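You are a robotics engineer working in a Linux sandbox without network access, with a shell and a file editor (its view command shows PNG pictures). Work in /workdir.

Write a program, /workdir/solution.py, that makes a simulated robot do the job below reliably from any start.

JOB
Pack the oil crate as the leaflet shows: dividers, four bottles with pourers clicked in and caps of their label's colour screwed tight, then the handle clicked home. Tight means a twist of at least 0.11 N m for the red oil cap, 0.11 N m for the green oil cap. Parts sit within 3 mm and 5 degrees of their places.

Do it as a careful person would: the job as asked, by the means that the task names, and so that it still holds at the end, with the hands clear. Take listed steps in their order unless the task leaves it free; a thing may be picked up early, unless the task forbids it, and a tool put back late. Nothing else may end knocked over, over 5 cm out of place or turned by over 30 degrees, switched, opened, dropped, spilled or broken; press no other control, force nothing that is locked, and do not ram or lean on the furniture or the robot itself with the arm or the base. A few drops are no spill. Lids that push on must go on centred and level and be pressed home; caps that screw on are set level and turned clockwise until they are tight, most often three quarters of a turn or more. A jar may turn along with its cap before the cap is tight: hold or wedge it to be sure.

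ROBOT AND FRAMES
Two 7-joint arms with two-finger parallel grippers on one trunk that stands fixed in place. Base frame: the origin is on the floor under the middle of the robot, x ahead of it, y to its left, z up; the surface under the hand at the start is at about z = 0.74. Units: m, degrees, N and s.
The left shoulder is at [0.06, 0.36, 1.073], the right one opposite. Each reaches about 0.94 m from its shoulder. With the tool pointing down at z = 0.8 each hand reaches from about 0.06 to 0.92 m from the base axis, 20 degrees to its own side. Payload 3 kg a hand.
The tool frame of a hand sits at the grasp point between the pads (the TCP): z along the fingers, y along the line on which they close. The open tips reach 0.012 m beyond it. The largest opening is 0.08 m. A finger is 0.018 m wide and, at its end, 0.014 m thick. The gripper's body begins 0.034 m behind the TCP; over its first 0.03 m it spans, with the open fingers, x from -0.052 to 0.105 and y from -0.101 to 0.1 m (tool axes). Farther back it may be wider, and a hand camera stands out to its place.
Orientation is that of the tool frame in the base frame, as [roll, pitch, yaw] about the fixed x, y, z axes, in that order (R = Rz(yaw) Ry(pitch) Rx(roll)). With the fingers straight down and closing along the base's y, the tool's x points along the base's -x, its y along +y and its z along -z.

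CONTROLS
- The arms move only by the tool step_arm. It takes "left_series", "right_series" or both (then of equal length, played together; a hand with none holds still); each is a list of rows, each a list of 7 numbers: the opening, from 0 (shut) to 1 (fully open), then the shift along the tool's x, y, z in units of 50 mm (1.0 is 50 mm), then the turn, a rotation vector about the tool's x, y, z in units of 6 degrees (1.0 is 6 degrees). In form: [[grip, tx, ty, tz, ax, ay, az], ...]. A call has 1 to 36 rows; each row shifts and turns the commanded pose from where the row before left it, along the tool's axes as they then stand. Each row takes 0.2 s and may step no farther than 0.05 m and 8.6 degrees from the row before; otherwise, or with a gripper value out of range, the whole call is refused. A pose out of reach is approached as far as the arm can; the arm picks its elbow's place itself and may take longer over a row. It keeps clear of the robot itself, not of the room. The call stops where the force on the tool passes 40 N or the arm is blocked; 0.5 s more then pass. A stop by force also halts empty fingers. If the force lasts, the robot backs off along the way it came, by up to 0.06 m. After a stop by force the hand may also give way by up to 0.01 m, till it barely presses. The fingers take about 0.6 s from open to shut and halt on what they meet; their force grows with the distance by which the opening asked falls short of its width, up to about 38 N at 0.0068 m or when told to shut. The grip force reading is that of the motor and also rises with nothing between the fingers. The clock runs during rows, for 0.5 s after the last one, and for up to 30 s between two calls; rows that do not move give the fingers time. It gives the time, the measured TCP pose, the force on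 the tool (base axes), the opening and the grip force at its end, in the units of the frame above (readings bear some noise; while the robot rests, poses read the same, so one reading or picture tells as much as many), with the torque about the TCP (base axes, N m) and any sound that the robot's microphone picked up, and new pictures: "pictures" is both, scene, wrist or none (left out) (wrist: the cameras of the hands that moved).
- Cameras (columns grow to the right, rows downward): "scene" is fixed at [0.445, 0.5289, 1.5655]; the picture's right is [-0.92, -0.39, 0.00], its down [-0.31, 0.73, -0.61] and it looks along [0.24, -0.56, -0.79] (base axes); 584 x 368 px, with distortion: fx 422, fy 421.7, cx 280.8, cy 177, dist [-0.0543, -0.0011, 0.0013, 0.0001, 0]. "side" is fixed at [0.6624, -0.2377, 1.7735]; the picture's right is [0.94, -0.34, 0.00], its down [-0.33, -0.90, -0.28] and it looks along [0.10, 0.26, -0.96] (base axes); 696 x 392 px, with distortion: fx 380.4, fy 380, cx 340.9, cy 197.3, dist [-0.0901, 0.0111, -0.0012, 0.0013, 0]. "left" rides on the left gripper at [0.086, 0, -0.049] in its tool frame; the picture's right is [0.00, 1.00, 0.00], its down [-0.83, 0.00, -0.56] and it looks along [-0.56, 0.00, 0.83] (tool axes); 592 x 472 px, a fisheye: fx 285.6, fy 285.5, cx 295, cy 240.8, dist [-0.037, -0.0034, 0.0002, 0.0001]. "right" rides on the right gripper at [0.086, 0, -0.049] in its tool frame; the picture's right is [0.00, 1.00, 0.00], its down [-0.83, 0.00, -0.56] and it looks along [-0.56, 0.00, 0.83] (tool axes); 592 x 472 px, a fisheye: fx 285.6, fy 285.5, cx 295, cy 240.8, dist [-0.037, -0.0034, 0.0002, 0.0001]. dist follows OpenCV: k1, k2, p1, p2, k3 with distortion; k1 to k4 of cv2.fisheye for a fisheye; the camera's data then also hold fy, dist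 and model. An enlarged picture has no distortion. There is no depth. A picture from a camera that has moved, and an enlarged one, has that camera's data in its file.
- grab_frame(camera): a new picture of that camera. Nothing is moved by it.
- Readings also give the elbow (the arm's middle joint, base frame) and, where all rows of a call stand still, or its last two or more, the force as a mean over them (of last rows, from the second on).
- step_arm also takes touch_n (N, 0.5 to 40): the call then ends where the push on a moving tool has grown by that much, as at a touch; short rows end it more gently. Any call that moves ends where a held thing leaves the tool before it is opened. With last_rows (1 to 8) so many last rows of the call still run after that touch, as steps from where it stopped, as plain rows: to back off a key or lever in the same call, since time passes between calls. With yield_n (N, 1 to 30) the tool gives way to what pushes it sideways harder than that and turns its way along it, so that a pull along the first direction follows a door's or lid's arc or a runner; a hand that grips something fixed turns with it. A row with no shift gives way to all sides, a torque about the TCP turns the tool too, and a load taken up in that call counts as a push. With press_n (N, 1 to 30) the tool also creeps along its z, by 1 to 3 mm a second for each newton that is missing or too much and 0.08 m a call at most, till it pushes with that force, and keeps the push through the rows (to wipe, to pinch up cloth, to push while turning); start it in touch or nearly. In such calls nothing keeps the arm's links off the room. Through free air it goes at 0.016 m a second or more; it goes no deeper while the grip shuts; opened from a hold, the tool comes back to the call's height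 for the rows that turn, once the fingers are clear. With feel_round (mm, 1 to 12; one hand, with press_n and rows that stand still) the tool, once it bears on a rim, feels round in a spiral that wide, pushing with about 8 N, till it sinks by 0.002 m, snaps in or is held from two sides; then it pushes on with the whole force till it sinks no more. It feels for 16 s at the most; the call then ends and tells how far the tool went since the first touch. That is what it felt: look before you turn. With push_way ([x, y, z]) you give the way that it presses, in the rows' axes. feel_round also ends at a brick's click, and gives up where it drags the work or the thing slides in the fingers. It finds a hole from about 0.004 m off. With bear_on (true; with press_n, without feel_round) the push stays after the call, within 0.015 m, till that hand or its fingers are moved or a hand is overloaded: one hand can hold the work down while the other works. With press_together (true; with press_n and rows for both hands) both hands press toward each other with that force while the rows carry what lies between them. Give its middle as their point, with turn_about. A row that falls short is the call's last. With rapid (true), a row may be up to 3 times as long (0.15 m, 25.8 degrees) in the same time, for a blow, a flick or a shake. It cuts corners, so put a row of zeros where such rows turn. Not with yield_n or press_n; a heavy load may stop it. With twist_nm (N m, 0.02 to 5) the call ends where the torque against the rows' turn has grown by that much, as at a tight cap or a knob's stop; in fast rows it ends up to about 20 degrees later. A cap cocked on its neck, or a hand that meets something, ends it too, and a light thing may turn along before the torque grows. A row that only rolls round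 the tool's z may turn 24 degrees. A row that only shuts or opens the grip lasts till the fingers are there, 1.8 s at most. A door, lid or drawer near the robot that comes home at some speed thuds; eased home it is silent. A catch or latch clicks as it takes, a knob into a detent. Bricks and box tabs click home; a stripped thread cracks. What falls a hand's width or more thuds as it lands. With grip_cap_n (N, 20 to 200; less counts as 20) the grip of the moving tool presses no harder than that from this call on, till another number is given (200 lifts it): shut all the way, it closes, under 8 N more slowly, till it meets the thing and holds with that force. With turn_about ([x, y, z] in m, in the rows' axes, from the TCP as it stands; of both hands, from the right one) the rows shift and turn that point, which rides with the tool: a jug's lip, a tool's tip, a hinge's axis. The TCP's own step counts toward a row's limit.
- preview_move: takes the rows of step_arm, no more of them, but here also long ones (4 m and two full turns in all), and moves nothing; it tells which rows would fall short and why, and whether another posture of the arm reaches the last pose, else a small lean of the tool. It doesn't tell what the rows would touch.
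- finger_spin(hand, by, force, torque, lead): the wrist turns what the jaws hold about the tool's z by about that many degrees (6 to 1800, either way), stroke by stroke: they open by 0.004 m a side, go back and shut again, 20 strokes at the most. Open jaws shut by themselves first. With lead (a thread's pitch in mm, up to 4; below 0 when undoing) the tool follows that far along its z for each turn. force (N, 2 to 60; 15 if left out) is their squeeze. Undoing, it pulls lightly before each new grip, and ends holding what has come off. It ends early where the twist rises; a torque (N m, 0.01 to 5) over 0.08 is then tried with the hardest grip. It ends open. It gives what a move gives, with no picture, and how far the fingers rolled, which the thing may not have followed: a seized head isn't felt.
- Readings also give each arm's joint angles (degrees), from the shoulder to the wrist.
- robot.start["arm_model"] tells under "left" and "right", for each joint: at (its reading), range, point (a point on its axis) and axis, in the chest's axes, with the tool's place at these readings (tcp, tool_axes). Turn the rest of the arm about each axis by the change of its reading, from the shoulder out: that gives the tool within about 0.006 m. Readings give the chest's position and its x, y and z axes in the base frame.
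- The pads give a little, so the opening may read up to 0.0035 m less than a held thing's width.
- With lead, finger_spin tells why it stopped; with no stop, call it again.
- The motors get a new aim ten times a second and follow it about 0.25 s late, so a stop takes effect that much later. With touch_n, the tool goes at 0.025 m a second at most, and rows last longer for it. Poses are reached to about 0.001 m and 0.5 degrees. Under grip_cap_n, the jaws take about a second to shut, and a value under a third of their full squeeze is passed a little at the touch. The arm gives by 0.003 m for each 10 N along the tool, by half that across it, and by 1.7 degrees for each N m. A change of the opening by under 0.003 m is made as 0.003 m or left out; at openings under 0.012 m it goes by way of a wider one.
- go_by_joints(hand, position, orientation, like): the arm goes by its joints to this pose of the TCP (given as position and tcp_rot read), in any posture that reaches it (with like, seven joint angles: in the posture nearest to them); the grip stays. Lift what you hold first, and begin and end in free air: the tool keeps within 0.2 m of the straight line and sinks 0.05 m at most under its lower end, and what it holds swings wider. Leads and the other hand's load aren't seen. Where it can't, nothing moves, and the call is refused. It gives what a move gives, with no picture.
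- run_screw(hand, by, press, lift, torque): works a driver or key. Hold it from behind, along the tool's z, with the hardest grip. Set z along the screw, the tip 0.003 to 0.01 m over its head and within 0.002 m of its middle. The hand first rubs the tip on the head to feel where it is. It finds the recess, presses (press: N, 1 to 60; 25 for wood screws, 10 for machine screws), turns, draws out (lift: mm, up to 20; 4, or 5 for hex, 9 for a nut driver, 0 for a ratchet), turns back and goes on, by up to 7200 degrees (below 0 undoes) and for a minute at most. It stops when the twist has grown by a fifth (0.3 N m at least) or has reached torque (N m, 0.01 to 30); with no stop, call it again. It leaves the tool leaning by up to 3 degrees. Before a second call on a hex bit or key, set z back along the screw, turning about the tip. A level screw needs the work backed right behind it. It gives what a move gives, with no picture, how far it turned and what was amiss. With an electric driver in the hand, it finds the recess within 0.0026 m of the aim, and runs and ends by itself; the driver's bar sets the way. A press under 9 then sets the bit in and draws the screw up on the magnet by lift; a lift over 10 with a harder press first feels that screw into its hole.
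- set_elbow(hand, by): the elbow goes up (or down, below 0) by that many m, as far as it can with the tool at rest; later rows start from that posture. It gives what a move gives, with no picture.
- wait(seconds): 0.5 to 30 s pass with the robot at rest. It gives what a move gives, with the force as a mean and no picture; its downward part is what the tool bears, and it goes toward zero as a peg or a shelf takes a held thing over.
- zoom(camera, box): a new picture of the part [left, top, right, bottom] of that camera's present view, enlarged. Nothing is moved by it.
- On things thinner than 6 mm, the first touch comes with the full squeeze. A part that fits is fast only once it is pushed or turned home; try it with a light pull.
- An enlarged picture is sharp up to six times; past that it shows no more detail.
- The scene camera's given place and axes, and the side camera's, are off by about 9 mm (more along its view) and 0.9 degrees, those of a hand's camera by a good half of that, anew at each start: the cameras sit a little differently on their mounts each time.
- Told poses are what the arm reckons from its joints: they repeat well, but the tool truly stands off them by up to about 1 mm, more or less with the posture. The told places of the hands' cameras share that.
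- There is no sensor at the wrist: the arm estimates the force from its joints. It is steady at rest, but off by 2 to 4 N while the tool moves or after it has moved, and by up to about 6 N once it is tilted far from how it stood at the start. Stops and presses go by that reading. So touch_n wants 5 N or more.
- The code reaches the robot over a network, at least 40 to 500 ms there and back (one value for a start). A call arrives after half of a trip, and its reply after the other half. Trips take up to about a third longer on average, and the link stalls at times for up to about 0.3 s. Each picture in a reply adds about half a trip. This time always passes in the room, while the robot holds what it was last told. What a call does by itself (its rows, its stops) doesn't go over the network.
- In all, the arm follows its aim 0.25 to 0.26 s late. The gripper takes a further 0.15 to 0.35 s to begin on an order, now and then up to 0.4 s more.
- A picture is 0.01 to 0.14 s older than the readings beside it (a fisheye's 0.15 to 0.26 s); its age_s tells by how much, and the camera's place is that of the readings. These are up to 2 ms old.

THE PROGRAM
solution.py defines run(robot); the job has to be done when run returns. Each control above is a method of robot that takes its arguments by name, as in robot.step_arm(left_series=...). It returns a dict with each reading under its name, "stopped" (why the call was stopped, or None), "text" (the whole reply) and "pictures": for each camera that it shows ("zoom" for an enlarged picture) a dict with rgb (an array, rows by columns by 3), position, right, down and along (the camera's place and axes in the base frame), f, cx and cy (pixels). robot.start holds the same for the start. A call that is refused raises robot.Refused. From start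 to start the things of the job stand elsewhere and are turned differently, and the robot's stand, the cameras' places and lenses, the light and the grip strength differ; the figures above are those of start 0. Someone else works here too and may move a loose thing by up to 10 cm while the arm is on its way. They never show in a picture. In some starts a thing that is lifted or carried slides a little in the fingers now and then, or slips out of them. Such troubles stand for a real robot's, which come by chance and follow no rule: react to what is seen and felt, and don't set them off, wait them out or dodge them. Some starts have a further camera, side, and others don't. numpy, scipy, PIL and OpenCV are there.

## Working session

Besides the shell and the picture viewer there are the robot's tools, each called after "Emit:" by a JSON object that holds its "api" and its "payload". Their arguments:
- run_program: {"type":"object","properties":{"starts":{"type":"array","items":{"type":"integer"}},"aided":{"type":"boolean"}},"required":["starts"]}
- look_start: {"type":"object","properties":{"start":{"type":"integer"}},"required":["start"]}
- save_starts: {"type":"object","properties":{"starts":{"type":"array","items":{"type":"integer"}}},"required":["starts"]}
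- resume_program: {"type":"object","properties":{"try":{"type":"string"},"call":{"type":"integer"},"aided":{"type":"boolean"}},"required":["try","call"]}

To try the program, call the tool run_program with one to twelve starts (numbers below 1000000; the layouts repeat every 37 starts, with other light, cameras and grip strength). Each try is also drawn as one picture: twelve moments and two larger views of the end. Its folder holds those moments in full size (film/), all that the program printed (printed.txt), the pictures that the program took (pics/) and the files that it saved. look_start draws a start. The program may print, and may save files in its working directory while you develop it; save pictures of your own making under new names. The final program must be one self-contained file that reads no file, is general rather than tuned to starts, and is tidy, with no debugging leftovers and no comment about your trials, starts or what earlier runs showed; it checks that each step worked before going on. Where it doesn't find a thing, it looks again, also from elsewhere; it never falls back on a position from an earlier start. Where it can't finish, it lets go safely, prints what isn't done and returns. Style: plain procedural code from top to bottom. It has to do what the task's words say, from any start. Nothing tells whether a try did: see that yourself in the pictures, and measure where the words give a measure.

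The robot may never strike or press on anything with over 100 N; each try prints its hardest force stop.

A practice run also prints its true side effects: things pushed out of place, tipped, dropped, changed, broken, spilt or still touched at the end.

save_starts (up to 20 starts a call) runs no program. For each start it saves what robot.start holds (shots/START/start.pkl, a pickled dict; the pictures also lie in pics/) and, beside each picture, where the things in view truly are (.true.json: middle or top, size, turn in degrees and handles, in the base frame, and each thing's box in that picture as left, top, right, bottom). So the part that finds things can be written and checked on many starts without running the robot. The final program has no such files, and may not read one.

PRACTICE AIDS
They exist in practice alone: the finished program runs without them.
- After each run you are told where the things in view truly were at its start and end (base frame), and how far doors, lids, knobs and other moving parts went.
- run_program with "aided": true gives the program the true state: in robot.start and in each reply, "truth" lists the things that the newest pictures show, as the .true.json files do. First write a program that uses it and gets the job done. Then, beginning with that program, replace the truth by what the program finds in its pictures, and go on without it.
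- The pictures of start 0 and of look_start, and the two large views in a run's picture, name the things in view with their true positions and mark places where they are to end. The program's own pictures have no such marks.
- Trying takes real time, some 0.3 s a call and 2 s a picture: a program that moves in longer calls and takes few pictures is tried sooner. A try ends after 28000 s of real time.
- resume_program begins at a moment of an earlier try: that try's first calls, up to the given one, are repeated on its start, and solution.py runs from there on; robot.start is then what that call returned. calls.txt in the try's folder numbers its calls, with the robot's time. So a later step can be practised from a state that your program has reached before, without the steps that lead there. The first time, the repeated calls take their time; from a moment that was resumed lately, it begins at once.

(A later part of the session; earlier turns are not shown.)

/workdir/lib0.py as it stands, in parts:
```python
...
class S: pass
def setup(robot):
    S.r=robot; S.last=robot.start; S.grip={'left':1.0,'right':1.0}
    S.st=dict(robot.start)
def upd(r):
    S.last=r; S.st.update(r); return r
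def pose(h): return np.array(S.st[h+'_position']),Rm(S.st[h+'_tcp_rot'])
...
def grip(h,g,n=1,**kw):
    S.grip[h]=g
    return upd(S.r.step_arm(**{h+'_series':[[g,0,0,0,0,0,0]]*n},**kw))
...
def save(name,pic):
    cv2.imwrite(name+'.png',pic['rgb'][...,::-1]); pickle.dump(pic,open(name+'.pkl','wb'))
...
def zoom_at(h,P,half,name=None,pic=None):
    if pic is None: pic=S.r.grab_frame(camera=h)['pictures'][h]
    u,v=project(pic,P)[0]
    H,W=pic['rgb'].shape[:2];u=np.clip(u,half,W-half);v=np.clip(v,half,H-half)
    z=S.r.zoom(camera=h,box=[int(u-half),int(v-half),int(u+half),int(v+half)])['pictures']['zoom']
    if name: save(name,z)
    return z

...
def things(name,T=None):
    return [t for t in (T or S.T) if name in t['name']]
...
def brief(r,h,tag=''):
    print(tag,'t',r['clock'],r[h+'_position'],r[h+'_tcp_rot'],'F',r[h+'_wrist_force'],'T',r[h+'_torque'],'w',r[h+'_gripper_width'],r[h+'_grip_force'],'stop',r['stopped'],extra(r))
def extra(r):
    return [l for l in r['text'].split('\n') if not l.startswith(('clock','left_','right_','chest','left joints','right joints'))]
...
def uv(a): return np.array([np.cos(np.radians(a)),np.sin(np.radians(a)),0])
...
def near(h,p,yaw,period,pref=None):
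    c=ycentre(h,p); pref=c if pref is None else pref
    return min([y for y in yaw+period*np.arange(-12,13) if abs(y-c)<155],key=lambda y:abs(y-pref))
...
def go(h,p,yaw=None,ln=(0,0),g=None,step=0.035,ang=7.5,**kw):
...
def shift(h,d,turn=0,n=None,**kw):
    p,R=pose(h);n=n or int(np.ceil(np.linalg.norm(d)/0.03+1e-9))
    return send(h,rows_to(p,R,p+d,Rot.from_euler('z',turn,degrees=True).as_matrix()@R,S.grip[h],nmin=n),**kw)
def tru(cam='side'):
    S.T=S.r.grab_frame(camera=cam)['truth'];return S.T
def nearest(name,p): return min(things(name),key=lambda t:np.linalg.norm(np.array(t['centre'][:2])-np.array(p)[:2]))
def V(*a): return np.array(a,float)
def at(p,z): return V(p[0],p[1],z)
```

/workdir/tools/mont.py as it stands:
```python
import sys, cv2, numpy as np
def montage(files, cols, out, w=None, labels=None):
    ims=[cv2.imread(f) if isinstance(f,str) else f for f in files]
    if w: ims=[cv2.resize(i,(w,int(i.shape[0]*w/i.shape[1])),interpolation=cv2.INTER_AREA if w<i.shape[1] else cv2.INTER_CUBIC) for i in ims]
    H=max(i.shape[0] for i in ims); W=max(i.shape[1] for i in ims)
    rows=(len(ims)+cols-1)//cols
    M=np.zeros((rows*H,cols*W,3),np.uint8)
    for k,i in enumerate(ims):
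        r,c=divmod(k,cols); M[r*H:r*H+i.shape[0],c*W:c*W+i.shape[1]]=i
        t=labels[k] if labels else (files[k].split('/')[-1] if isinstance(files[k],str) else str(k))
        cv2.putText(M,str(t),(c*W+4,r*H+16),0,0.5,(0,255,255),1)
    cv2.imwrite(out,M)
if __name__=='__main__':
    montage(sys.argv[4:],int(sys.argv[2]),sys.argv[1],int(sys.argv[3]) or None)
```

Emit:
{"api": "run_program", "payload": {"starts": [5], "aided": true}}

```text
start 5: the program ran to its end; ended at 100 s after 69 calls; force stops 0; side effects: none; picture: runs/008_start5/film.png
truly, at the start (base frame, m): oil gift crate middle [0.642, 0.004, 0.773], turned 103.0 degrees; slotted divider middle [0.695, 0.285, 0.773], turned -90.0 degrees; slotted divider middle [0.74, 0.285, 0.773], turned -90.0 degrees; sesame oil bottle middle [0.625, 0.319, 0.809], turned 6.0 degrees; sesame oil bottle middle [0.627, -0.287, 0.809], turned 3.0 degrees; perilla oil bottle middle [0.62, 0.194, 0.809], turned 68.0 degrees; perilla oil bottle middle [0.654, -0.205, 0.809], turned 116.0 degrees; oil pourer middle [0.562, 0.344, 0.756], turned -45.0 degrees; red oil cap middle [0.537, 0.214, 0.76], turned -124.0 degrees; oil pourer middle [0.55, -0.253, 0.756], turned -90.0 degrees; red oil cap middle [0.52, -0.14, 0.76], turned -90.0 degrees; oil pourer middle [0.447, 0.242, 0.751], turned -63.0 degrees; green oil cap middle [0.496, 0.303, 0.76], turned 27.0 degrees; oil pourer middle [0.582, -0.184, 0.756], turned 25.0 degrees; green oil cap middle [0.492, -0.252, 0.76], turned -33.0 degrees; crate handle middle [0.73, -0.225, 0.825], turned -90.0 degrees
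truly, at the end (base frame, m): oil gift crate middle [0.642, 0.004, 0.773], turned 103.0 degrees; slotted divider middle [0.64, 0.162, 0.755], turned -83.0 degrees; slotted divider middle [0.653, 0.008, 0.804], turned 15.0 degrees; sesame oil bottle middle [0.6, 0.469, 0.804], turned 6.0 degrees; sesame oil bottle middle [0.627, -0.287, 0.809], turned 3.0 degrees; perilla oil bottle middle [0.501, 0.09, 0.804], turned 68.0 degrees; perilla oil bottle middle [0.654, -0.205, 0.809], turned 116.0 degrees; oil pourer middle [0.562, 0.344, 0.756], turned -45.0 degrees; red oil cap middle [0.537, 0.214, 0.76], turned -123.0 degrees; oil pourer middle [0.55, -0.253, 0.756], turned -90.0 degrees; red oil cap middle [0.52, -0.14, 0.76], turned -90.0 degrees; oil pourer middle [0.447, 0.242, 0.751], turned -63.0 degrees; green oil cap middle [0.496, 0.303, 0.76], turned 27.0 degrees; oil pourer middle [0.582, -0.184, 0.756], turned 25.0 degrees; green oil cap middle [0.492, -0.252, 0.76], turned -33.0 degrees; crate handle middle [0.73, -0.225, 0.825], turned -90.0 degrees
 the commanded pose now lies on the row's line, as far along as the tool got ["stopped in row 3 (left hand): the force on the tool changed by as much as was asked; the commanded pose now lies on the row's line, as far along as the tool got"]
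insert 0 0.6 t 84.8 [0.6588, 0.0072, 0.8553] [179.8, 0.3, -166.4] F [-0.9, -0.2, 0.5] T [0.09, -0.29, -0.1] w 0.0044 33.8 stop stopped in row 3 (left hand): the force on the tool changed by as much as was asked; the commanded pose now lies on the row's line, as far along as the tool got ["stopped in row 3 (left hand): the force on the tool changed by as much as was asked; the commanded pose now lies on the row's line, as far along as the tool got"]
insert 0 -0.6 t 88.2 [0.6584, 0.0086, 0.8554] [180.0, -0.1, -167.8] F [0.6, 1.2, 1.9] T [-0.22, 0.05, -0.15] w 0.0044 33.9 stop stopped in row 3 (left hand): the force on the tool changed by as much as was asked; the commanded pose now lies on the row's line, as far along as the tool got ["stopped in row 3 (left hand): the force on the tool changed by as much as was asked; the commanded pose now lies on the row's line, as far along as the tool got"]
insert 1.2 0 t 91.5 [0.6595, 0.0091, 0.8555] [-179.8, 0.0, -167.0] F [-0.6, 0.9, 1.4] T [-0.15, -0.11, -0.15] w 0.0044 34.1 stop stopped in row 3 (left hand): the force on the tool changed by as much as was asked; the commanded pose now lies on the row's line, as far along as the tool got ["stopped in row 3 (left hand): the force on the tool changed by as much as was asked; the commanded pose now lies on the row's line, as far along as the tool got"]
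insert -1.2 0 t 94.8 [0.6592, 0.0069, 0.8552] [-179.8, 0.0, -167.0] F [0.6, 0.3, 0.1] T [0.03, 0.09, -0.26] w 0.0044 33.5 stop stopped in row 3 (left hand): the force on the tool changed by as much as was asked; the commanded pose now lies on the row's line, as far along as the tool got ["stopped in row 3 (left hand): the force on the tool changed by as much as was asked; the commanded pose now lies on the row's line, as far along as the tool got"]
[{'name': 'oil gift crate', 'centre': [0.642, 0.004, 0.773], 'size': [0.141, 0.12, 0.066], 'yaw': 103.0, 'tilt': 0, 'foot_top_z': [0.74, 0.806]}, {'name': 'slotted divider', 'centre': [0.64, 0.162, 0.755], 'size': [0.108, 0.005, 0.056], 'yaw': -83.0, 'tilt': 90, 'foot_top_z': [0.745, 0.765]}, {'name': 'slotted divider', 'centre': [0.653, 0.008, 0.804], 'size': [0.108, 0.005, 0.056], 'yaw': 15.0, 'tilt': 137, 'foot_top_z': [0.747, 0.861]}]
```

```bash
cd /workdir; cat runs/008_start5/printed.txt | cut -c1-260
```

```text
grip bottle t 7.4 [0.6245, 0.3193, 0.8662] [179.7, 0.2, -180.0] F [0.1, 0.4, 0.7] T [-0.02, 0.06, -0.18] w 0.0262 34.2 stop None []
lifted t 10.3 [0.6244, 0.3191, 0.9156] [179.8, 0.2, -180.0] F [-0.3, 1.2, -2.1] T [-0.08, -0.14, -0.3] w 0.0262 34.3 stop None []
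set down t 16.6 [0.6008, 0.4705, 0.8617] [-179.9, -0.2, -179.9] F [1.0, -0.1, -1.6] T [0.0, -0.06, -0.11] w 0.0262 33.6 stop stopped in row 3 (left hand): the force on the tool changed by as much as was asked; the commanded pose now lies on the row's line, as 
grip bottle t 24.3 [0.6198, 0.1941, 0.8662] [-180.0, -0.1, -179.9] F [0.0, -0.3, 1.7] T [-0.19, -0.13, -0.16] w 0.0258 33.8 stop None []
lifted t 27.2 [0.6195, 0.1943, 0.9158] [-179.9, 0.1, 180.0] F [0.2, 1.3, -3.0] T [-0.14, 0.09, -0.25] w 0.0258 33.7 stop None []
set down t 33.3 [0.5007, 0.0898, 0.8614] [-179.9, 0.1, 180.0] F [-0.8, 1.3, -2.0] T [0.01, -0.19, -0.08] w 0.0258 33.6 stop stopped in row 3 (left hand): the force on the tool changed by as much as was asked; the commanded pose now lies on the row's line, as f
grip div t 42.5 [0.6952, 0.2863, 0.7944] [179.8, -0.1, 90.1] F [0.2, 0.2, 0.6] T [-0.09, -0.02, -0.25] w 0.0048 33.7 stop None []
lifted t 44.3 [0.6952, 0.2858, 0.9338] [179.9, -0.1, 90.0] F [0.5, -0.2, -1.5] T [0.09, -0.06, -0.09] w 0.0048 33.5 stop None []
STOP left stopped in row 6 (left hand): the held thing left the tool; the commanded pose is now the measured one
above t 49.1 [0.6422, 0.0043, 0.8611] [180.0, 0.1, 103.1] F [0.1, 1.2, -0.2] T [-0.17, 0.13, -0.23] w 0.0 26.3 stop None []
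insert 0 0 t 54.1 [0.6422, 0.0041, 0.7897] [-179.9, 0.1, 102.6] F [-0.4, 2.1, 2.0] T [-0.21, -0.18, -0.14] w 0.0 26.1 stop None []
grip div t 63.3 [0.7394, 0.2677, 0.7953] [-180.0, -0.2, 90.3] F [0.2, 0.6, -0.1] T [0.06, -0.04, -0.26] w 0.0044 33.9 stop None []
lifted t 65.1 [0.7396, 0.2688, 0.9345] [-179.9, -0.2, 90.2] F [0.8, 0.5, -0.3] T [-0.16, -0.05, -0.17] w 0.0044 33.7 stop None []
above t 71.9 [0.659, 0.0081, 0.8604] [179.7, 0.0, -166.9] F [-0.6, 0.9, 1.3] T [-0.14, -0.14, -0.14] w 0.0044 34.0 stop None []
insert 0 0 t 74.6 [0.6581, 0.0073, 0.8557] [-179.8, 0.3, -166.9] F [0.4, 0.9, 1.1] T [-0.22, -0.08, -0.02] w 0.0044 34.1 stop stopped in row 3 (left hand): the force on the tool changed by as much as was asked; the commanded pose now lies on the row's line, as
insert 0.6 0 t 78.2 [0.659, 0.0084, 0.8558] [-180.0, -0.1, -166.9] F [0.9, -0.3, 0.6] T [0.16, 0.0, -0.01] w 0.0044 33.8 stop stopped in row 3 (left hand): the force on the tool changed by as much as was asked; the commanded pose now lies on the row's line, as
insert -0.6 0 t 81.5 [0.6585, 0.0074, 0.8557] [-180.0, -0.1, -166.9] F [0.4, 1.8, 1.6] T [0.0, -0.11, -0.09] w 0.0044 34.2 stop stopped in row 3 (left hand): the force on the tool changed by as much as was asked; the commanded pose now lies on the row's line, 
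insert 0 0.6 t 84.8 [0.6588, 0.0072, 0.8553] [179.8, 0.3, -166.4] F [-0.9, -0.2, 0.5] T [0.09, -0.29, -0.1] w 0.0044 33.8 stop stopped in row 3 (left hand): the force on the tool changed by as much as was asked; the commanded pose now lies on the row's line, a
insert 0 -0.6 t 88.2 [0.6584, 0.0086, 0.8554] [180.0, -0.1, -167.8] F [0.6, 1.2, 1.9] T [-0.22, 0.05, -0.15] w 0.0044 33.9 stop stopped in row 3 (left hand): the force on the tool changed by as much as was asked; the commanded pose now lies on the row's line, 
insert 1.2 0 t 91.5 [0.6595, 0.0091, 0.8555] [-179.8, 0.0, -167.0] F [-0.6, 0.9, 1.4] T [-0.15, -0.11, -0.15] w 0.0044 34.1 stop stopped in row 3 (left hand): the force on the tool changed by as much as was asked; the commanded pose now lies on the row's line,
insert -1.2 0 t 94.8 [0.6592, 0.0069, 0.8552] [-179.8, 0.0, -167.0] F [0.6, 0.3, 0.1] T [0.03, 0.09, -0.26] w 0.0044 33.5 stop stopped in row 3 (left hand): the force on the tool changed by as much as was asked; the commanded pose now lies on the row's line, a
[{'name': 'oil gift crate', 'centre': [0.642, 0.004, 0.773], 'size': [0.141, 0.12, 0.066], 'yaw': 103.0, 'tilt': 0, 'foot_top_z': [0.74, 0.806]}, {'name': 'slotted divider', 'centre': [0.64, 0.162, 0.755], 'size': [0.108, 0.005, 0.056], 'yaw': -83.0, 'tilt': 9
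```

```bash
cd /workdir; python3 -c "
import sys; sys.path.insert(0,'tools')
from mont import *
b='runs/008_start5/'
montage([b+f+'.png' for f in ('sesame','div0','div0b','div1','div1b','div1c')],3,'view/b.png',592)
"; sed -n 18,30p runs/008_start5/calls.txt
```

```text
18 29.9 s step_arm
19 33.3 s step_arm
20 34.7 s step_arm
21 36.1 s step_arm
22 39.5 s step_arm
23 41.1 s step_arm
24 42.5 s step_arm
25 44.3 s step_arm
26 44.5 s grab_frame
27 46.5 s step_arm
28 48.1 s step_arm
29 49.1 s step_arm
30 49.4 s grab_frame
```

View /workdir/view/b.png

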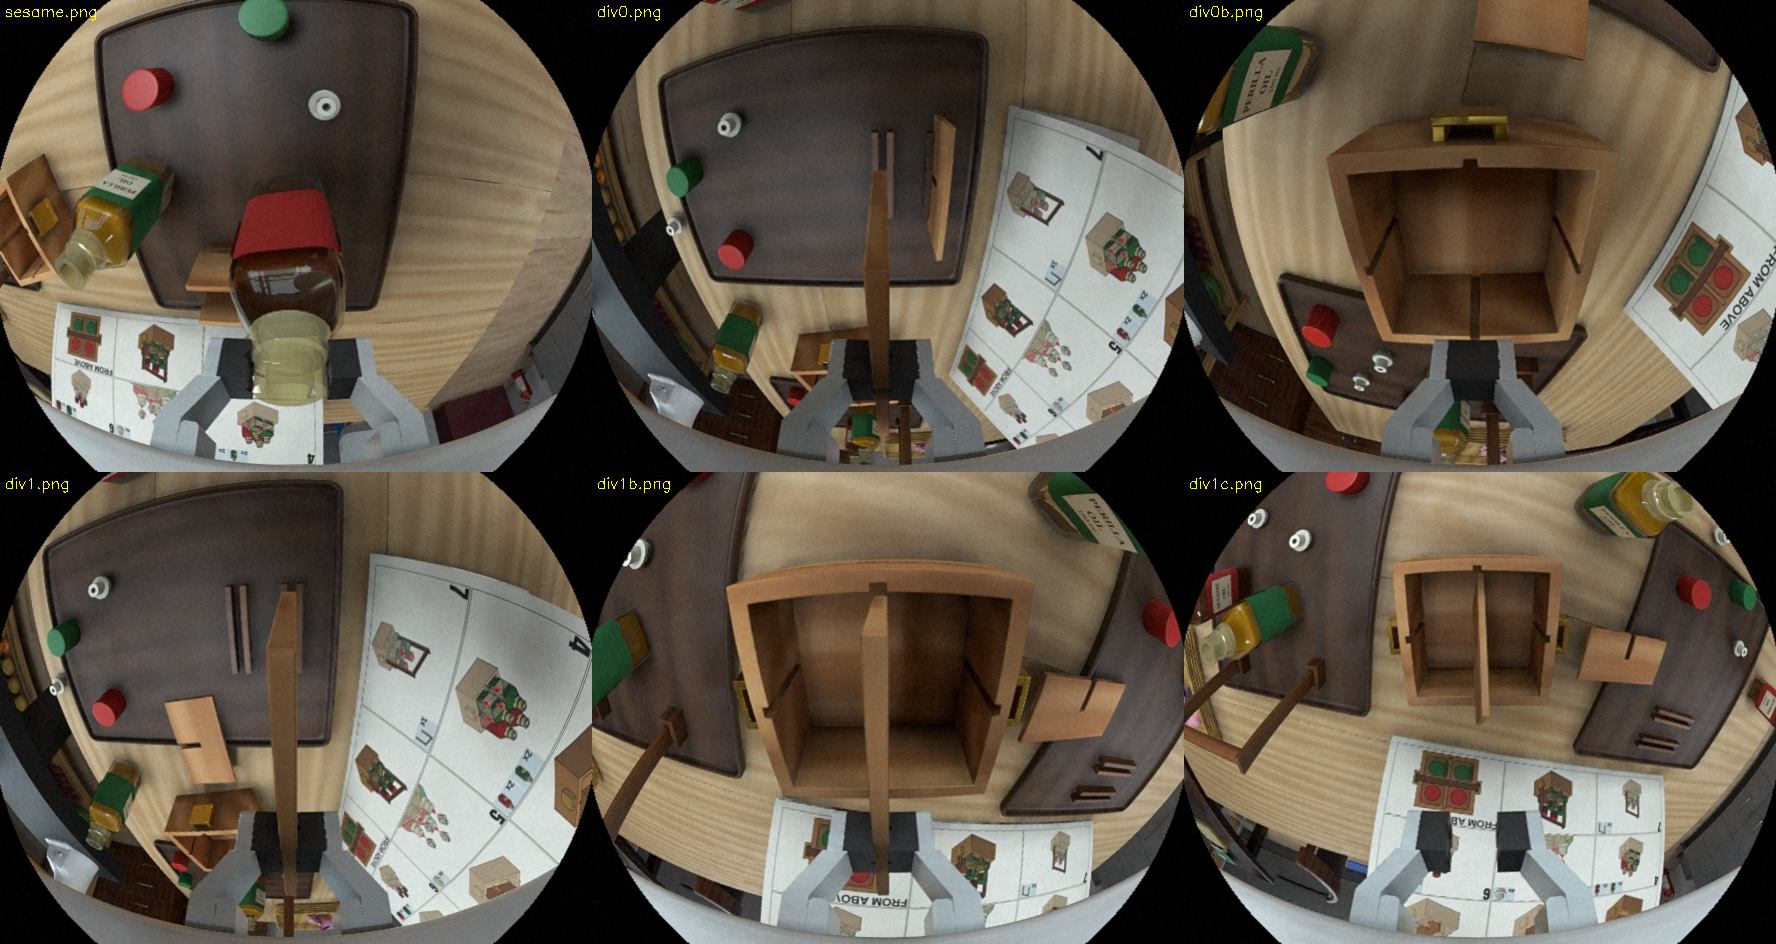

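```bash
cd /workdir; python3 - <<'E'
s=open('lib0.py').read()
s=s.replace("'stop',r['stopped'],extra(r))","[e[:150] for e in extra(r)])")
open('lib0.py','w').write(s)
E
cat > exp1.py <<'E'
def hz(h,name,P=(0,0,0.02),half=110):
    pic=S.r.grab_frame(camera=h)['pictures'][h];save(name,pic);p,R=pose(h)
    zoom_at(h,p+R@V(*P),half,name+'z',pic)
def run(robot):
    setup(robot); S.T=robot.start['truth']
    h='left'
    go('right',[0.45,-0.4,1.1],0)
    for name,spot in (('sesame',V(0.68,0.47,0.74)),('perilla',V(0.58,0.47,0.74))):
        b=nearest(name,[0.62,0.25]);p=at(b['centre'],0.866)
        go(h,p+[0,0,0.06],0,g=0.6);go(h,p);grip(h,0)
        shift(h,V(0,0,0.05))
        go(h,at(spot,0.916),step=0.025);shift(h,V(0,0,-0.065),touch_n=6);grip(h,0.6);shift(h,V(0,0,0.06))
    C=things('oil gift')[0];c=V(*C['centre']);a=C['yaw']
    for k,d in enumerate(sorted(things('divider'),key=lambda t:t['tilt'])):
        off=0.0 if k==0 else 0.017
        p=at(d['centre'],0.792);y=near(h,p,d['yaw'],180);p=p+uv(y)*off
        go(h,p+[0,0,0.13],y,g=0.3);go(h,p);grip(h,0)
        shift(h,V(0,0,0.14))
        y=near(h,c,a+90*k,180);q=at(c,0.806+0.047+0.004)+uv(y)*off
        go(h,q+[0,0,0.07],y);go(h,q,y);go(h,q,y)
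        hz(h,f'div{k}',(0.03,0,0.04),130)
        for dx,dy in ((0,0),(0,0.7),(0,-0.7),(1.2,0),(-1.2,0),(1.2,.7),(1.2,-.7),(-1.2,.7),(-1.2,-.7),(0,1.4),(0,-1.4)):
            go(h,q+(uv(y+90)*dy+uv(y)*dx)/1000,y)
            r=shift(h,V(0,0,-0.07),n=14,touch_n=6);print(k,dx,dy,pose(h)[0],r[h+'_wrist_force'])
            if pose(h)[0][2]<0.81:break
            shift(h,V(0,0,0.004))
        brief(r,h,'in')
        grip(h,0.2);shift(h,V(0,0,0.13));hz(h,f'div{k}c',(0,0,0.12))
    print([t for t in tru('side') if t['name'][:4] in('slot','oil ') and 'pour' not in t['name']])
    C=things('oil gift')[0];c=V(*C['centre']);a=C['yaw']
    for h,home in (('left',[0.45,0.4,1.1]),('right',[0.45,-0.4,1.1])):
        sx=1 if (uv(a)[1]>0)==(h=='left') else -1
        for name,sy in (('perilla',-1),('sesame',1)):
            b=nearest(name,home);p=at(b['centre'],b['foot_top_z'][1]-0.007)
            cell=c+(uv(a)*sx+uv(a+90)*sy)*0.02725
            y1=near(h,cell,a+45,90,0);y0=near(h,p,y1-a+b['yaw'],180,y1)
            go(h,at(p,0.97),y0,g=0.6);go(h,p);grip(h,0);go(h,at(p,1.02))
            go(h,at(cell,1.02),y1);go(h,at(cell,0.933),y1);go(h,at(cell,0.933),y1);hz(h,h+name,(0,0,0.1),70)
            r=shift(h,V(0,0,-0.075),n=15,touch_n=6);brief(r,h,'bottle')
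            grip(h,0.42);shift(h,V(0,0,0.1))
        go(h,home,0)
    print([t for t in tru('side') if 'bottle' in t['name'] or 'gift' in t['name']])
E
cat lib0.py exp1.py > solution.py
```

```text
(no output)
```

Emit:
{"api": "run_program", "payload": {"starts": [20], "aided": true}}

```text
start 20: the program ran to its end; ended at 152 s after 99 calls; force stops 0; side effects: none; picture: runs/009_start20/film.png
truly, at the start (base frame, m): oil gift crate middle [0.611, 0.033, 0.773], turned -73.0 degrees; slotted divider middle [0.745, 0.285, 0.773], turned -90.0 degrees; slotted divider middle [0.79, 0.285, 0.773], turned -90.0 degrees; sesame oil bottle middle [0.668, 0.378, 0.809], turned -88.0 degrees; sesame oil bottle middle [0.592, -0.256, 0.809], turned 147.0 degrees; perilla oil bottle middle [0.676, 0.26, 0.809], turned 145.0 degrees; perilla oil bottle middle [0.662, -0.129, 0.809], turned -98.0 degrees; oil pourer middle [0.6, 0.313, 0.756], turned -90.0 degrees; red oil cap middle [0.582, 0.179, 0.76], turned -50.0 degrees; oil pourer middle [0.677, -0.224, 0.756], turned -104.0 degrees; red oil cap middle [0.57, -0.14, 0.76], turned -90.0 degrees; oil pourer middle [0.544, 0.25, 0.756], turned -147.0 degrees; green oil cap middle [0.503, 0.326, 0.755], turned 65.0 degrees; oil pourer middle [0.578, -0.198, 0.756], turned 103.0 degrees; green oil cap middle [0.665, -0.332, 0.76], turned -120.0 degrees; crate handle middle [0.78, -0.225, 0.825], turned -90.0 degrees
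truly, at the end (base frame, m): oil gift crate middle [0.61, 0.033, 0.773], turned -73.0 degrees; slotted divider middle [0.61, 0.033, 0.776], turned -73.0 degrees; slotted divider middle [0.61, 0.034, 0.776], turned -163.0 degrees; sesame oil bottle middle [0.628, 0.068, 0.812], turned -73.0 degrees; sesame oil bottle middle [0.643, 0.015, 0.812], turned 107.0 degrees; perilla oil bottle middle [0.576, 0.051, 0.812], turned 108.0 degrees; perilla oil bottle middle [0.592, -0.001, 0.812], turned -73.0 degrees; oil pourer middle [0.6, 0.313, 0.756], turned -90.0 degrees; red oil cap middle [0.582, 0.179, 0.76], turned -50.0 degrees; oil pourer middle [0.677, -0.224, 0.756], turned -104.0 degrees; red oil cap middle [0.57, -0.14, 0.76], turned -90.0 degrees; oil pourer middle [0.544, 0.25, 0.756], turned -147.0 degrees; green oil cap middle [0.503, 0.326, 0.755], turned 65.0 degrees; oil pourer middle [0.578, -0.198, 0.756], turned 103.0 degrees; green oil cap middle [0.665, -0.332, 0.76], turned -120.0 degrees; crate handle middle [0.78, -0.225, 0.825], turned -90.0 degrees
.3, 17.1] F [-0.1, 0.8, 0.6] T [-0.1, 0.0, 0.01] w 0.0045 37.0 ["stopped in row 14 (left hand): the force on the tool changed by as much as was asked; the commanded pose now lies on the row's line, as far along as t"]
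[{'name': 'oil gift crate', 'centre': [0.61, 0.033, 0.773], 'size': [0.141, 0.12, 0.066], 'yaw': -73.0, 'tilt': 0, 'foot_top_z': [0.74, 0.806]}, {'name': 'slotted divider', 'centre': [0.61, 0.033, 0.776], 'size': [0.108, 0.005, 0.056], 'yaw': -73.0, 'tilt': 0, 'foot_top_z': [0.748, 0.804]}, {'name': 'slotted divider', 'centre': [0.61, 0.034, 0.776], 'size': [0.108, 0.005, 0.056], 'yaw': -163.0, 'tilt': 180, 'foot_top_z': [0.748, 0.804]}]
bottle t 86.4 [0.5764, 0.0508, 0.8687] [-180.0, 0.0, 151.8] F [1.4, 0.1, -2.1] T [0.02, 0.11, -0.06] w 0.0259 36.9 ["stopped in row 15 (left hand): the force on the tool changed by as much as was asked; the commanded pose now lies on the row's line, as far along as t"]
bottle t 106.3 [0.6279, 0.0673, 0.8694] [179.9, 0.0, 152.3] F [-0.5, 1.0, -1.4] T [-0.06, -0.07, -0.02] w 0.0259 37.1 ["stopped in row 15 (left hand): the force on the tool changed by as much as was asked; the commanded pose now lies on the row's line, as far along as t"]
bottle t 127.9 [0.5924, -0.0009, 0.8689] [-180.0, 0.0, 151.9] F [-0.6, -1.4, -2.7] T [0.13, -0.23, -0.15] w 0.0259 36.9 ["stopped in row 15 (right hand): the force on the tool changed by as much as was asked; the commanded pose now lies on the row's line, as far along as "]
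bottle t 145.7 [0.6439, 0.0148, 0.8691] [-180.0, 0.2, 152.2] F [-0.2, -0.8, -1.1] T [0.23, -0.28, -0.08] w 0.0259 36.8 ["stopped in row 15 (right hand): the force on the tool changed by as much as was asked; the commanded pose now lies on the row's line, as far along as "]
[{'name': 'oil gift crate', 'centre': [0.61, 0.033, 0.773], 'size': [0.141, 0.12, 0.066], 'yaw': -73.0, 'tilt': 0, 'foot_top_z': [0.74, 0.806]}, {'name': 'sesame oil bottle', 'centre': [0.628, 0.068, 0.812], 'size': [0.047, 0.047, 0.128], 'yaw': -73.0, 'tilt': 0, 'foot_top_z': [0.748, 0.876]}, {'name': 'sesame oil bottle', 'centre': [0.643, 0.015, 0.812], 'size': [0.047, 0.047, 0.128], 'yaw': 107.0, 'tilt': 0, 'foot_top_z': [0.748, 0.876]}, {'name': 'perilla oil bottle', 'centre': [0.576, 0.051, 0.812], 'size': [0.047, 0.047, 0.128], 'yaw': 108.0, 'tilt': 0, 'foot_top_z': [0.748, 0.876]}, {'name': 'perilla oil bottle', 'centre': [0.592, -0.001, 0.812], 'size': [0.047, 0.047, 0.128], 'yaw': -73.0, 'tilt': 0, 'foot_top_z': [0.748, 0.876]}]
```

```bash
cd /workdir; grep -v '^\[{' runs/009_start20/printed.txt | cut -c1-130 | head; python3 -c "
import sys; sys.path.insert(0,'tools')
from mont import *
b='runs/009_start20/'
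montage([b+f+'.png' for f in ('div0z','div1z','div1cz','leftperillaz','rightsesame','rightsesamez')],3,'view/b.png',592)
"; tail -1 runs/009_start20/calls.txt
```

```text
0 0 0 [0.6113 0.0332 0.7951] [0.4, 1.2, 2.2]
in t 44.7 [0.6113, 0.0332, 0.7951] [-180.0, 0.0, 107.2] F [0.4, 1.2, 2.2] T [-0.16, -0.02, 0.06] w 0.0048 36.5 ["stopped in row 14
1 0 0 [0.5948 0.0286 0.7947] [-0.1, 0.8, 0.6]
in t 64.1 [0.5948, 0.0286, 0.7947] [-179.8, -0.3, 17.1] F [-0.1, 0.8, 0.6] T [-0.1, 0.0, 0.01] w 0.0045 37.0 ["stopped in row 14 (
bottle t 86.4 [0.5764, 0.0508, 0.8687] [-180.0, 0.0, 151.8] F [1.4, 0.1, -2.1] T [0.02, 0.11, -0.06] w 0.0259 36.9 ["stopped in ro
bottle t 106.3 [0.6279, 0.0673, 0.8694] [179.9, 0.0, 152.3] F [-0.5, 1.0, -1.4] T [-0.06, -0.07, -0.02] w 0.0259 37.1 ["stopped in
bottle t 127.9 [0.5924, -0.0009, 0.8689] [-180.0, 0.0, 151.9] F [-0.6, -1.4, -2.7] T [0.13, -0.23, -0.15] w 0.0259 36.9 ["stopped 
bottle t 145.7 [0.6439, 0.0148, 0.8691] [-180.0, 0.2, 152.2] F [-0.2, -0.8, -1.1] T [0.23, -0.28, -0.08] w 0.0259 36.8 ["stopped i
99 152.2 s grab_frame
```

View /workdir/view/b.png

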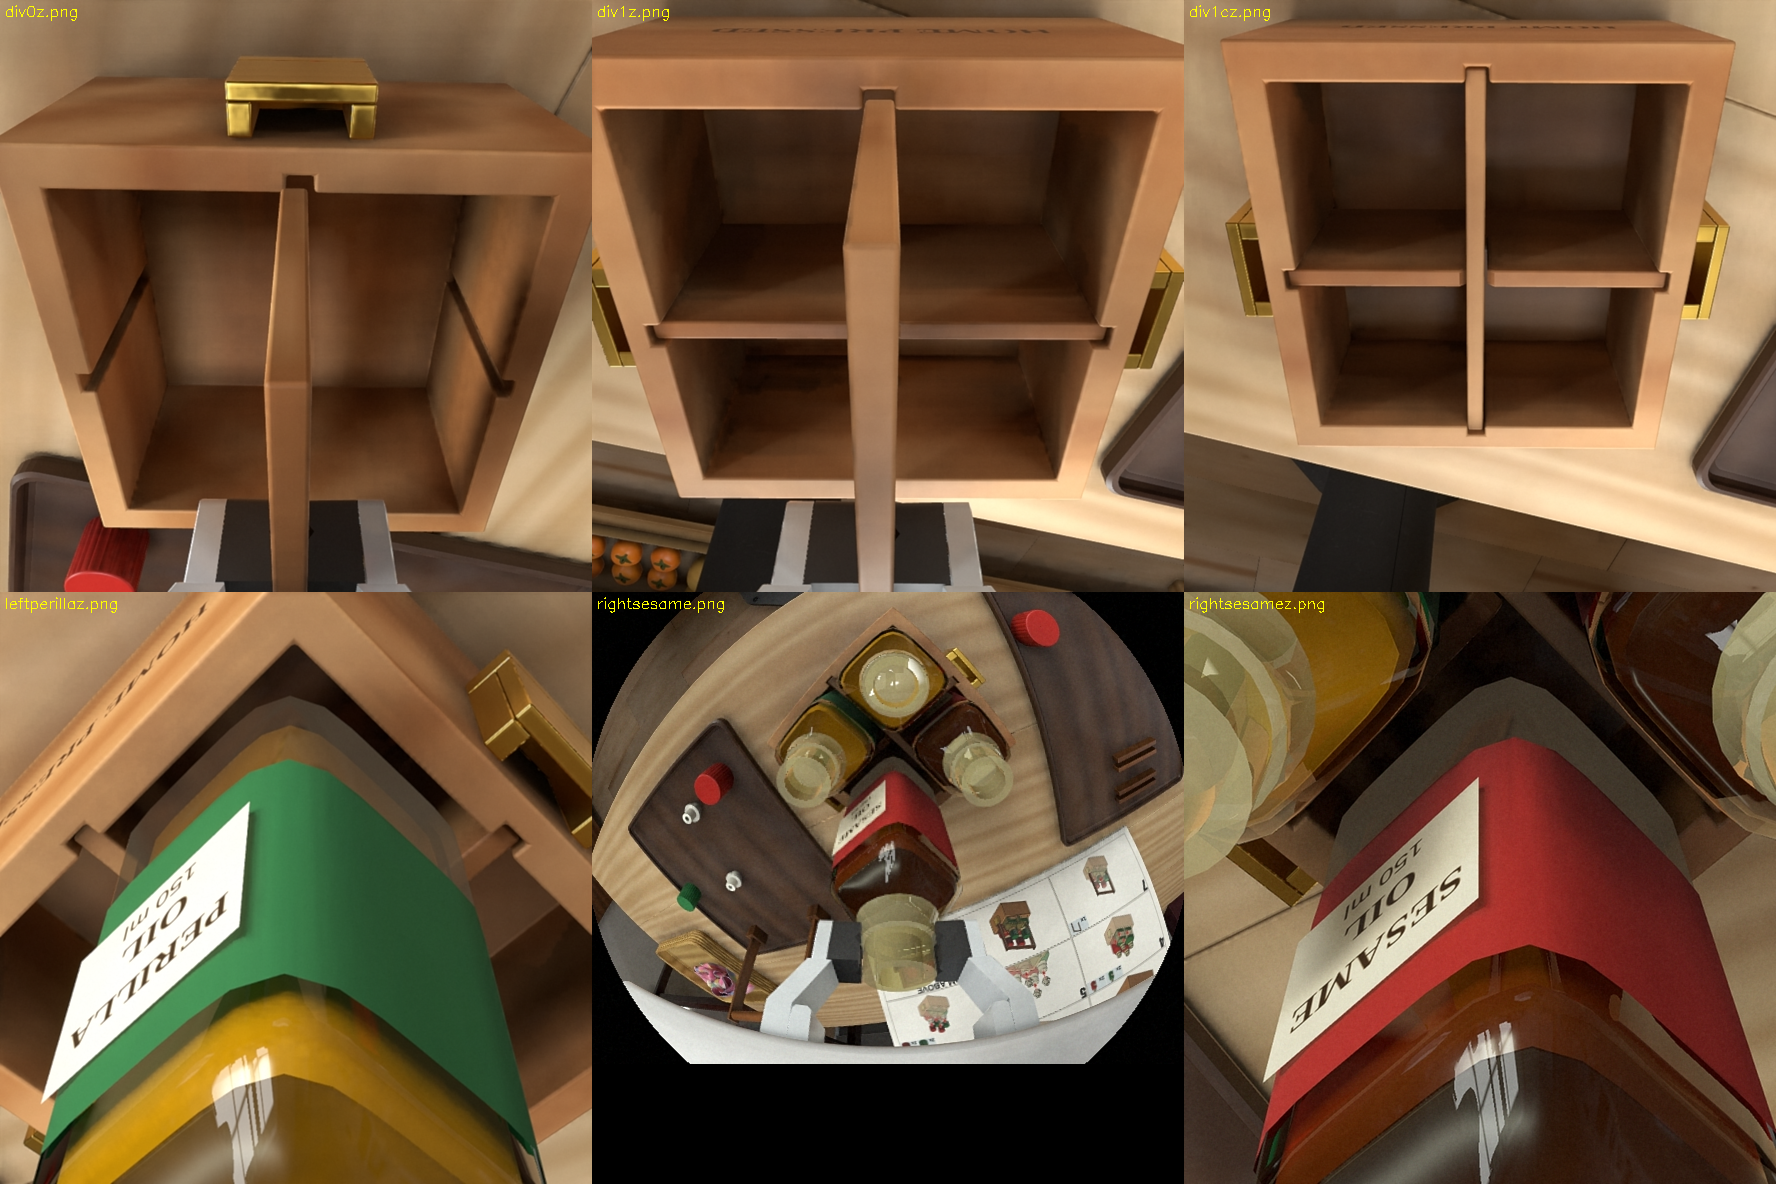

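```bash
cd /workdir; cat > exp2.py <<'E'
def hz(h,name,P=(0,0,0.02),half=110):
    pic=S.r.grab_frame(camera=h)['pictures'][h];save(name,pic);p,R=pose(h)
    zoom_at(h,p+R@V(*P),half,name+'z',pic)
HOME={'left':[0.45,0.4,1.1],'right':[0.45,-0.4,1.1]}
def run(robot):
    setup(robot); upd(robot.wait(seconds=0.5)); tru('side')
    B=things('bottle');P=things('pourer');print(len(B),len(P))
    for h in ('left','right'):
        sg=1 if h=='left' else -1
        for k in range(2):
            b=max(B,key=lambda t:sg*t['centre'][1]);B.remove(b)
            t=max(P,key=lambda t:sg*t['centre'][1]);P.remove(t)
            p=at(t['centre'],t['foot_top_z'][1]+0.002)
            go(h,at(p,0.95),0,g=0.4);go(h,p);brief(grip(h,0),h,'grip');go(h,at(p,0.93))
            q=at(b['centre'],0.876+0.027)
            go(h,at(q,0.93));go(h,q);go(h,q);hz(h,f'{h}p{k}',(0,0,0.02),60)
            brief(shift(h,V(0,0,-0.02),n=10,touch_n=6),h,'touch')
            for i in range(8):
                r=shift(h,V(0,0,-0.0015));brief(r,h,' push')
                if r[h+'_wrist_force'][2]>28:break
            shift(h,V(0,0,0.007));grip(h,0.3);shift(h,V(0,0,0.05));hz(h,f'{h}p{k}c',(0,0,0.07),60)
        go(h,HOME[h],0)
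    print([(t['centre'],t['tilt'],t['foot_top_z']) for t in tru('side') if 'pourer' in t['name']])
E
cat lib0.py exp2.py > solution.py
```

```text
(no output)
```

Emit:
{"api": "resume_program", "payload": {"try": "009_start20", "call": 99, "aided": true}}

```text
start 20: the program ran to its end; ended at 259 s after 97 calls; force stops 0; side effects: none; picture: runs/010_start20/film.png
truly, at the start (base frame, m): oil gift crate middle [0.611, 0.033, 0.773], turned -73.0 degrees; slotted divider middle [0.745, 0.285, 0.773], turned -90.0 degrees; slotted divider middle [0.79, 0.285, 0.773], turned -90.0 degrees; sesame oil bottle middle [0.668, 0.378, 0.809], turned -88.0 degrees; sesame oil bottle middle [0.592, -0.256, 0.809], turned 147.0 degrees; perilla oil bottle middle [0.676, 0.26, 0.809], turned 145.0 degrees; perilla oil bottle middle [0.662, -0.129, 0.809], turned -98.0 degrees; oil pourer middle [0.6, 0.313, 0.756], turned -90.0 degrees; red oil cap middle [0.582, 0.179, 0.76], turned -50.0 degrees; oil pourer middle [0.677, -0.224, 0.756], turned -104.0 degrees; red oil cap middle [0.57, -0.14, 0.76], turned -90.0 degrees; oil pourer middle [0.544, 0.25, 0.756], turned -147.0 degrees; green oil cap middle [0.503, 0.326, 0.755], turned 65.0 degrees; oil pourer middle [0.578, -0.198, 0.756], turned 103.0 degrees; green oil cap middle [0.665, -0.332, 0.76], turned -120.0 degrees; crate handle middle [0.78, -0.225, 0.825], turned -90.0 degrees
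truly, at the end (base frame, m): oil gift crate middle [0.61, 0.034, 0.773], turned -73.0 degrees; slotted divider middle [0.61, 0.034, 0.776], turned -73.0 degrees; slotted divider middle [0.61, 0.034, 0.776], turned -163.0 degrees; sesame oil bottle middle [0.629, 0.068, 0.812], turned -73.0 degrees; sesame oil bottle middle [0.644, 0.016, 0.812], turned 107.0 degrees; perilla oil bottle middle [0.577, 0.051, 0.812], turned 107.0 degrees; perilla oil bottle middle [0.593, 0.0, 0.812], turned -73.0 degrees; oil pourer middle [0.629, 0.068, 0.88], turned -93.0 degrees; red oil cap middle [0.582, 0.179, 0.76], turned -50.0 degrees; oil pourer middle [0.593, 0.0, 0.879], turned -105.0 degrees; red oil cap middle [0.57, -0.14, 0.76], turned -90.0 degrees; oil pourer middle [0.577, 0.051, 0.879], turned -135.0 degrees; green oil cap middle [0.503, 0.326, 0.755], turned 65.0 degrees; oil pourer middle [0.644, 0.016, 0.88], turned 104.0 degrees; green oil cap middle [0.665, -0.332, 0.76], turned -120.0 degrees; crate handle middle [0.78, -0.225, 0.825], turned -90.0 degrees
 222.8 [0.592, -0.001, 0.8926] [-179.7, 0.0, 180.0] F [0.4, -0.8, 2.9] T [0.03, -0.15, -0.03] w 0.0115 37.1 []
 push t 223.6 [0.5924, -0.0005, 0.8927] [-179.7, -0.1, 180.0] F [-1.1, -1.1, 5.6] T [-0.02, -0.13, -0.03] w 0.0115 36.5 []
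 push t 224.5 [0.5923, -0.0007, 0.8926] [-179.8, 0.0, 180.0] F [-1.5, -1.0, 7.5] T [0.01, -0.14, -0.03] w 0.0115 36.9 []
 push t 225.3 [0.5924, -0.0004, 0.8926] [-179.8, 0.1, 180.0] F [-0.7, -1.7, 11.4] T [0.0, -0.06, -0.05] w 0.0115 37.2 []
 push t 226.1 [0.5927, -0.0005, 0.8926] [-179.8, 0.1, 180.0] F [-2.0, -1.4, 13.4] T [-0.02, -0.09, -0.06] w 0.0115 37.0 []
 push t 226.9 [0.5927, -0.0003, 0.8925] [-179.8, 0.2, -180.0] F [-2.2, -2.5, 16.6] T [-0.05, -0.06, -0.07] w 0.0115 36.9 []
 push t 227.8 [0.5932, 0.0001, 0.8925] [-179.8, 0.2, 179.9] F [-1.8, -2.9, 18.6] T [-0.05, -0.04, -0.08] w 0.0115 36.6 []
 push t 228.6 [0.5933, 0.0, 0.8916] [-179.8, 0.2, 179.9] F [-1.9, -5.0, 20.2] T [0.08, -0.01, -0.06] w 0.0115 37.4 ['heard: snap']
grip t 237.4 [0.5776, -0.1973, 0.7702] [-179.9, -0.1, -179.9] F [-0.8, -0.3, 1.9] T [0.06, -0.26, -0.06] w 0.0118 36.8 []
touch t 245.4 [0.6438, 0.0146, 0.8937] [179.8, 0.0, -180.0] F [0.8, -0.6, 0.8] T [0.03, -0.16, -0.08] w 0.0115 37.4 ["stopped in row 8 (right hand): the force on the tool changed by as much as was asked; the commanded pose now lies on the row's line, as far along as t"]
 push t 246.2 [0.6435, 0.0144, 0.8936] [179.8, 0.1, -180.0] F [0.1, -1.4, 4.3] T [0.12, -0.25, -0.15] w 0.0115 36.7 []
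 push t 247.0 [0.6437, 0.0146, 0.8936] [179.8, 0.1, -180.0] F [-0.9, -1.6, 6.2] T [0.1, -0.22, -0.13] w 0.0115 37.1 []
 push t 247.8 [0.6436, 0.0144, 0.8935] [179.8, 0.1, -180.0] F [-0.6, -1.2, 8.2] T [0.11, -0.22, -0.14] w 0.0115 36.8 []
 push t 248.7 [0.6439, 0.0148, 0.8934] [-179.9, 0.1, 180.0] F [-2.0, -1.4, 11.1] T [0.14, -0.27, -0.17] w 0.0115 36.9 []
 push t 249.5 [0.6438, 0.0149, 0.8934] [-179.9, 0.2, 179.9] F [-0.7, -1.7, 12.6] T [0.1, -0.33, -0.19] w 0.0115 37.0 []
 push t 250.3 [0.6442, 0.0156, 0.8931] [-180.0, 0.3, 179.9] F [-1.8, -2.7, 16.0] T [0.1, -0.27, -0.14] w 0.0115 36.9 []
 push t 251.1 [0.6444, 0.0158, 0.8931] [-180.0, 0.3, 179.9] F [-2.4, -3.7, 18.3] T [0.05, -0.28, -0.17] w 0.0115 37.3 []
 push t 252.0 [0.6445, 0.0157, 0.8929] [179.9, 0.5, 179.9] F [-1.9, -2.7, 21.1] T [0.15, -0.24, -0.17] w 0.0115 36.8 []
[([0.629, 0.068, 0.88], 0, [0.868, 0.891]), ([0.593, 0.0, 0.879], 0, [0.867, 0.89]), ([0.577, 0.051, 0.879], 0, [0.867, 0.89]), ([0.644, 0.016, 0.88], 0, [0.868, 0.891])]
```

```bash
cd /workdir; head -22 runs/010_start20/printed.txt | cut -c1-150; python3 -c "
import sys; sys.path.insert(0,'tools')
from mont import *
b='runs/010_start20/'
montage([b+f+'.png' for f in ('leftp0','leftp0z','leftp0cz','leftp1z','leftp1cz','rightp1cz')],3,'view/b.png',500)
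"; tail -1 runs/010_start20/calls.txt
```

```text
4 4
grip t 159.6 [0.5993, 0.3127, 0.7701] [-180.0, -0.1, -179.8] F [1.8, 0.7, 2.7] T [-0.1, 0.17, -0.06] w 0.0118 37.1 []
touch t 169.4 [0.6277, 0.0676, 0.8935] [-180.0, -0.1, 179.8] F [-0.2, 1.6, 1.4] T [-0.1, 0.07, -0.17] w 0.0118 36.7 ["stopped in row 8 (left hand): th
 push t 170.2 [0.6279, 0.0674, 0.8934] [-180.0, 0.0, 179.8] F [-0.8, 2.0, 4.7] T [-0.1, 0.07, -0.17] w 0.0118 37.3 []
 push t 171.0 [0.6281, 0.0672, 0.8934] [-180.0, 0.0, 179.8] F [-1.3, 2.2, 6.7] T [-0.09, 0.08, -0.16] w 0.0118 36.9 []
 push t 171.8 [0.6282, 0.0673, 0.8934] [-179.9, 0.0, 179.8] F [-2.7, 1.6, 8.7] T [-0.1, 0.09, -0.18] w 0.0118 36.7 []
 push t 172.7 [0.6279, 0.0671, 0.8933] [-179.9, 0.2, 179.8] F [-2.1, 2.3, 11.9] T [-0.05, 0.07, -0.21] w 0.0118 37.0 []
 push t 173.5 [0.6281, 0.0672, 0.8933] [-179.8, 0.2, 179.8] F [-2.8, 1.6, 13.7] T [-0.04, 0.09, -0.2] w 0.0118 37.3 []
 push t 174.3 [0.6283, 0.0671, 0.8932] [-179.8, 0.2, 179.8] F [-4.7, 2.1, 17.5] T [-0.02, 0.12, -0.2] w 0.0118 37.2 []
 push t 175.1 [0.6284, 0.067, 0.8931] [-179.9, 0.3, 179.8] F [-5.4, 2.5, 19.4] T [-0.01, 0.12, -0.19] w 0.0118 37.0 []
 push t 176.0 [0.6291, 0.0667, 0.8931] [-179.8, 0.4, 179.8] F [-6.9, 3.3, 23.1] T [-0.02, 0.11, -0.19] w 0.0118 36.7 []
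grip t 185.4 [0.5437, 0.25, 0.7704] [180.0, -0.1, 179.8] F [1.1, 0.8, 2.9] T [-0.01, 0.04, 0.09] w 0.0115 37.1 []
touch t 193.8 [0.5756, 0.0511, 0.894] [-179.8, 0.0, 179.8] F [0.6, 1.3, 2.3] T [-0.03, 0.03, -0.07] w 0.0115 37.0 ["stopped in row 7 (left hand): the 
 push t 194.7 [0.5756, 0.0509, 0.8939] [-179.8, 0.0, 179.8] F [0.3, 1.3, 4.1] T [0.0, 0.01, -0.07] w 0.0115 36.7 []
 push t 195.5 [0.5758, 0.0508, 0.8938] [-179.8, 0.0, 179.8] F [-0.6, 1.7, 7.8] T [-0.01, 0.04, -0.06] w 0.0115 37.0 []
 push t 196.3 [0.5758, 0.0508, 0.8938] [-179.7, 0.1, 179.8] F [0.0, 1.5, 9.5] T [0.01, 0.04, -0.07] w 0.0115 36.9 []
 push t 197.2 [0.5759, 0.0507, 0.8937] [-179.7, 0.2, 179.8] F [-0.6, 1.6, 13.2] T [-0.01, 0.04, -0.07] w 0.0115 37.3 []
 push t 198.0 [0.5762, 0.0504, 0.8937] [-179.7, 0.2, 179.8] F [-1.4, 2.0, 15.1] T [-0.01, 0.06, -0.06] w 0.0115 37.3 []
 push t 198.8 [0.5767, 0.0502, 0.8936] [-179.7, 0.3, 179.8] F [-2.5, 3.6, 19.2] T [-0.05, 0.07, -0.06] w 0.0115 36.8 []
 push t 199.6 [0.5766, 0.05, 0.8935] [-179.6, 0.4, 179.8] F [-0.8, 3.4, 20.4] T [-0.05, 0.03, -0.06] w 0.0115 37.1 []
 push t 200.4 [0.5767, 0.0504, 0.8926] [-179.6, 0.4, 179.8] F [-2.1, 3.2, 20.6] T [-0.05, 0.02, -0.08] w 0.0115 36.3 ['heard: snap']
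grip t 213.9 [0.6768, -0.2247, 0.7697] [179.9, 0.1, 180.0] F [-0.2, -0.7, 2.0] T [0.1, -0.16, 0.13] w 0.0118 36.9 []
196 259.3 s grab_frame
```

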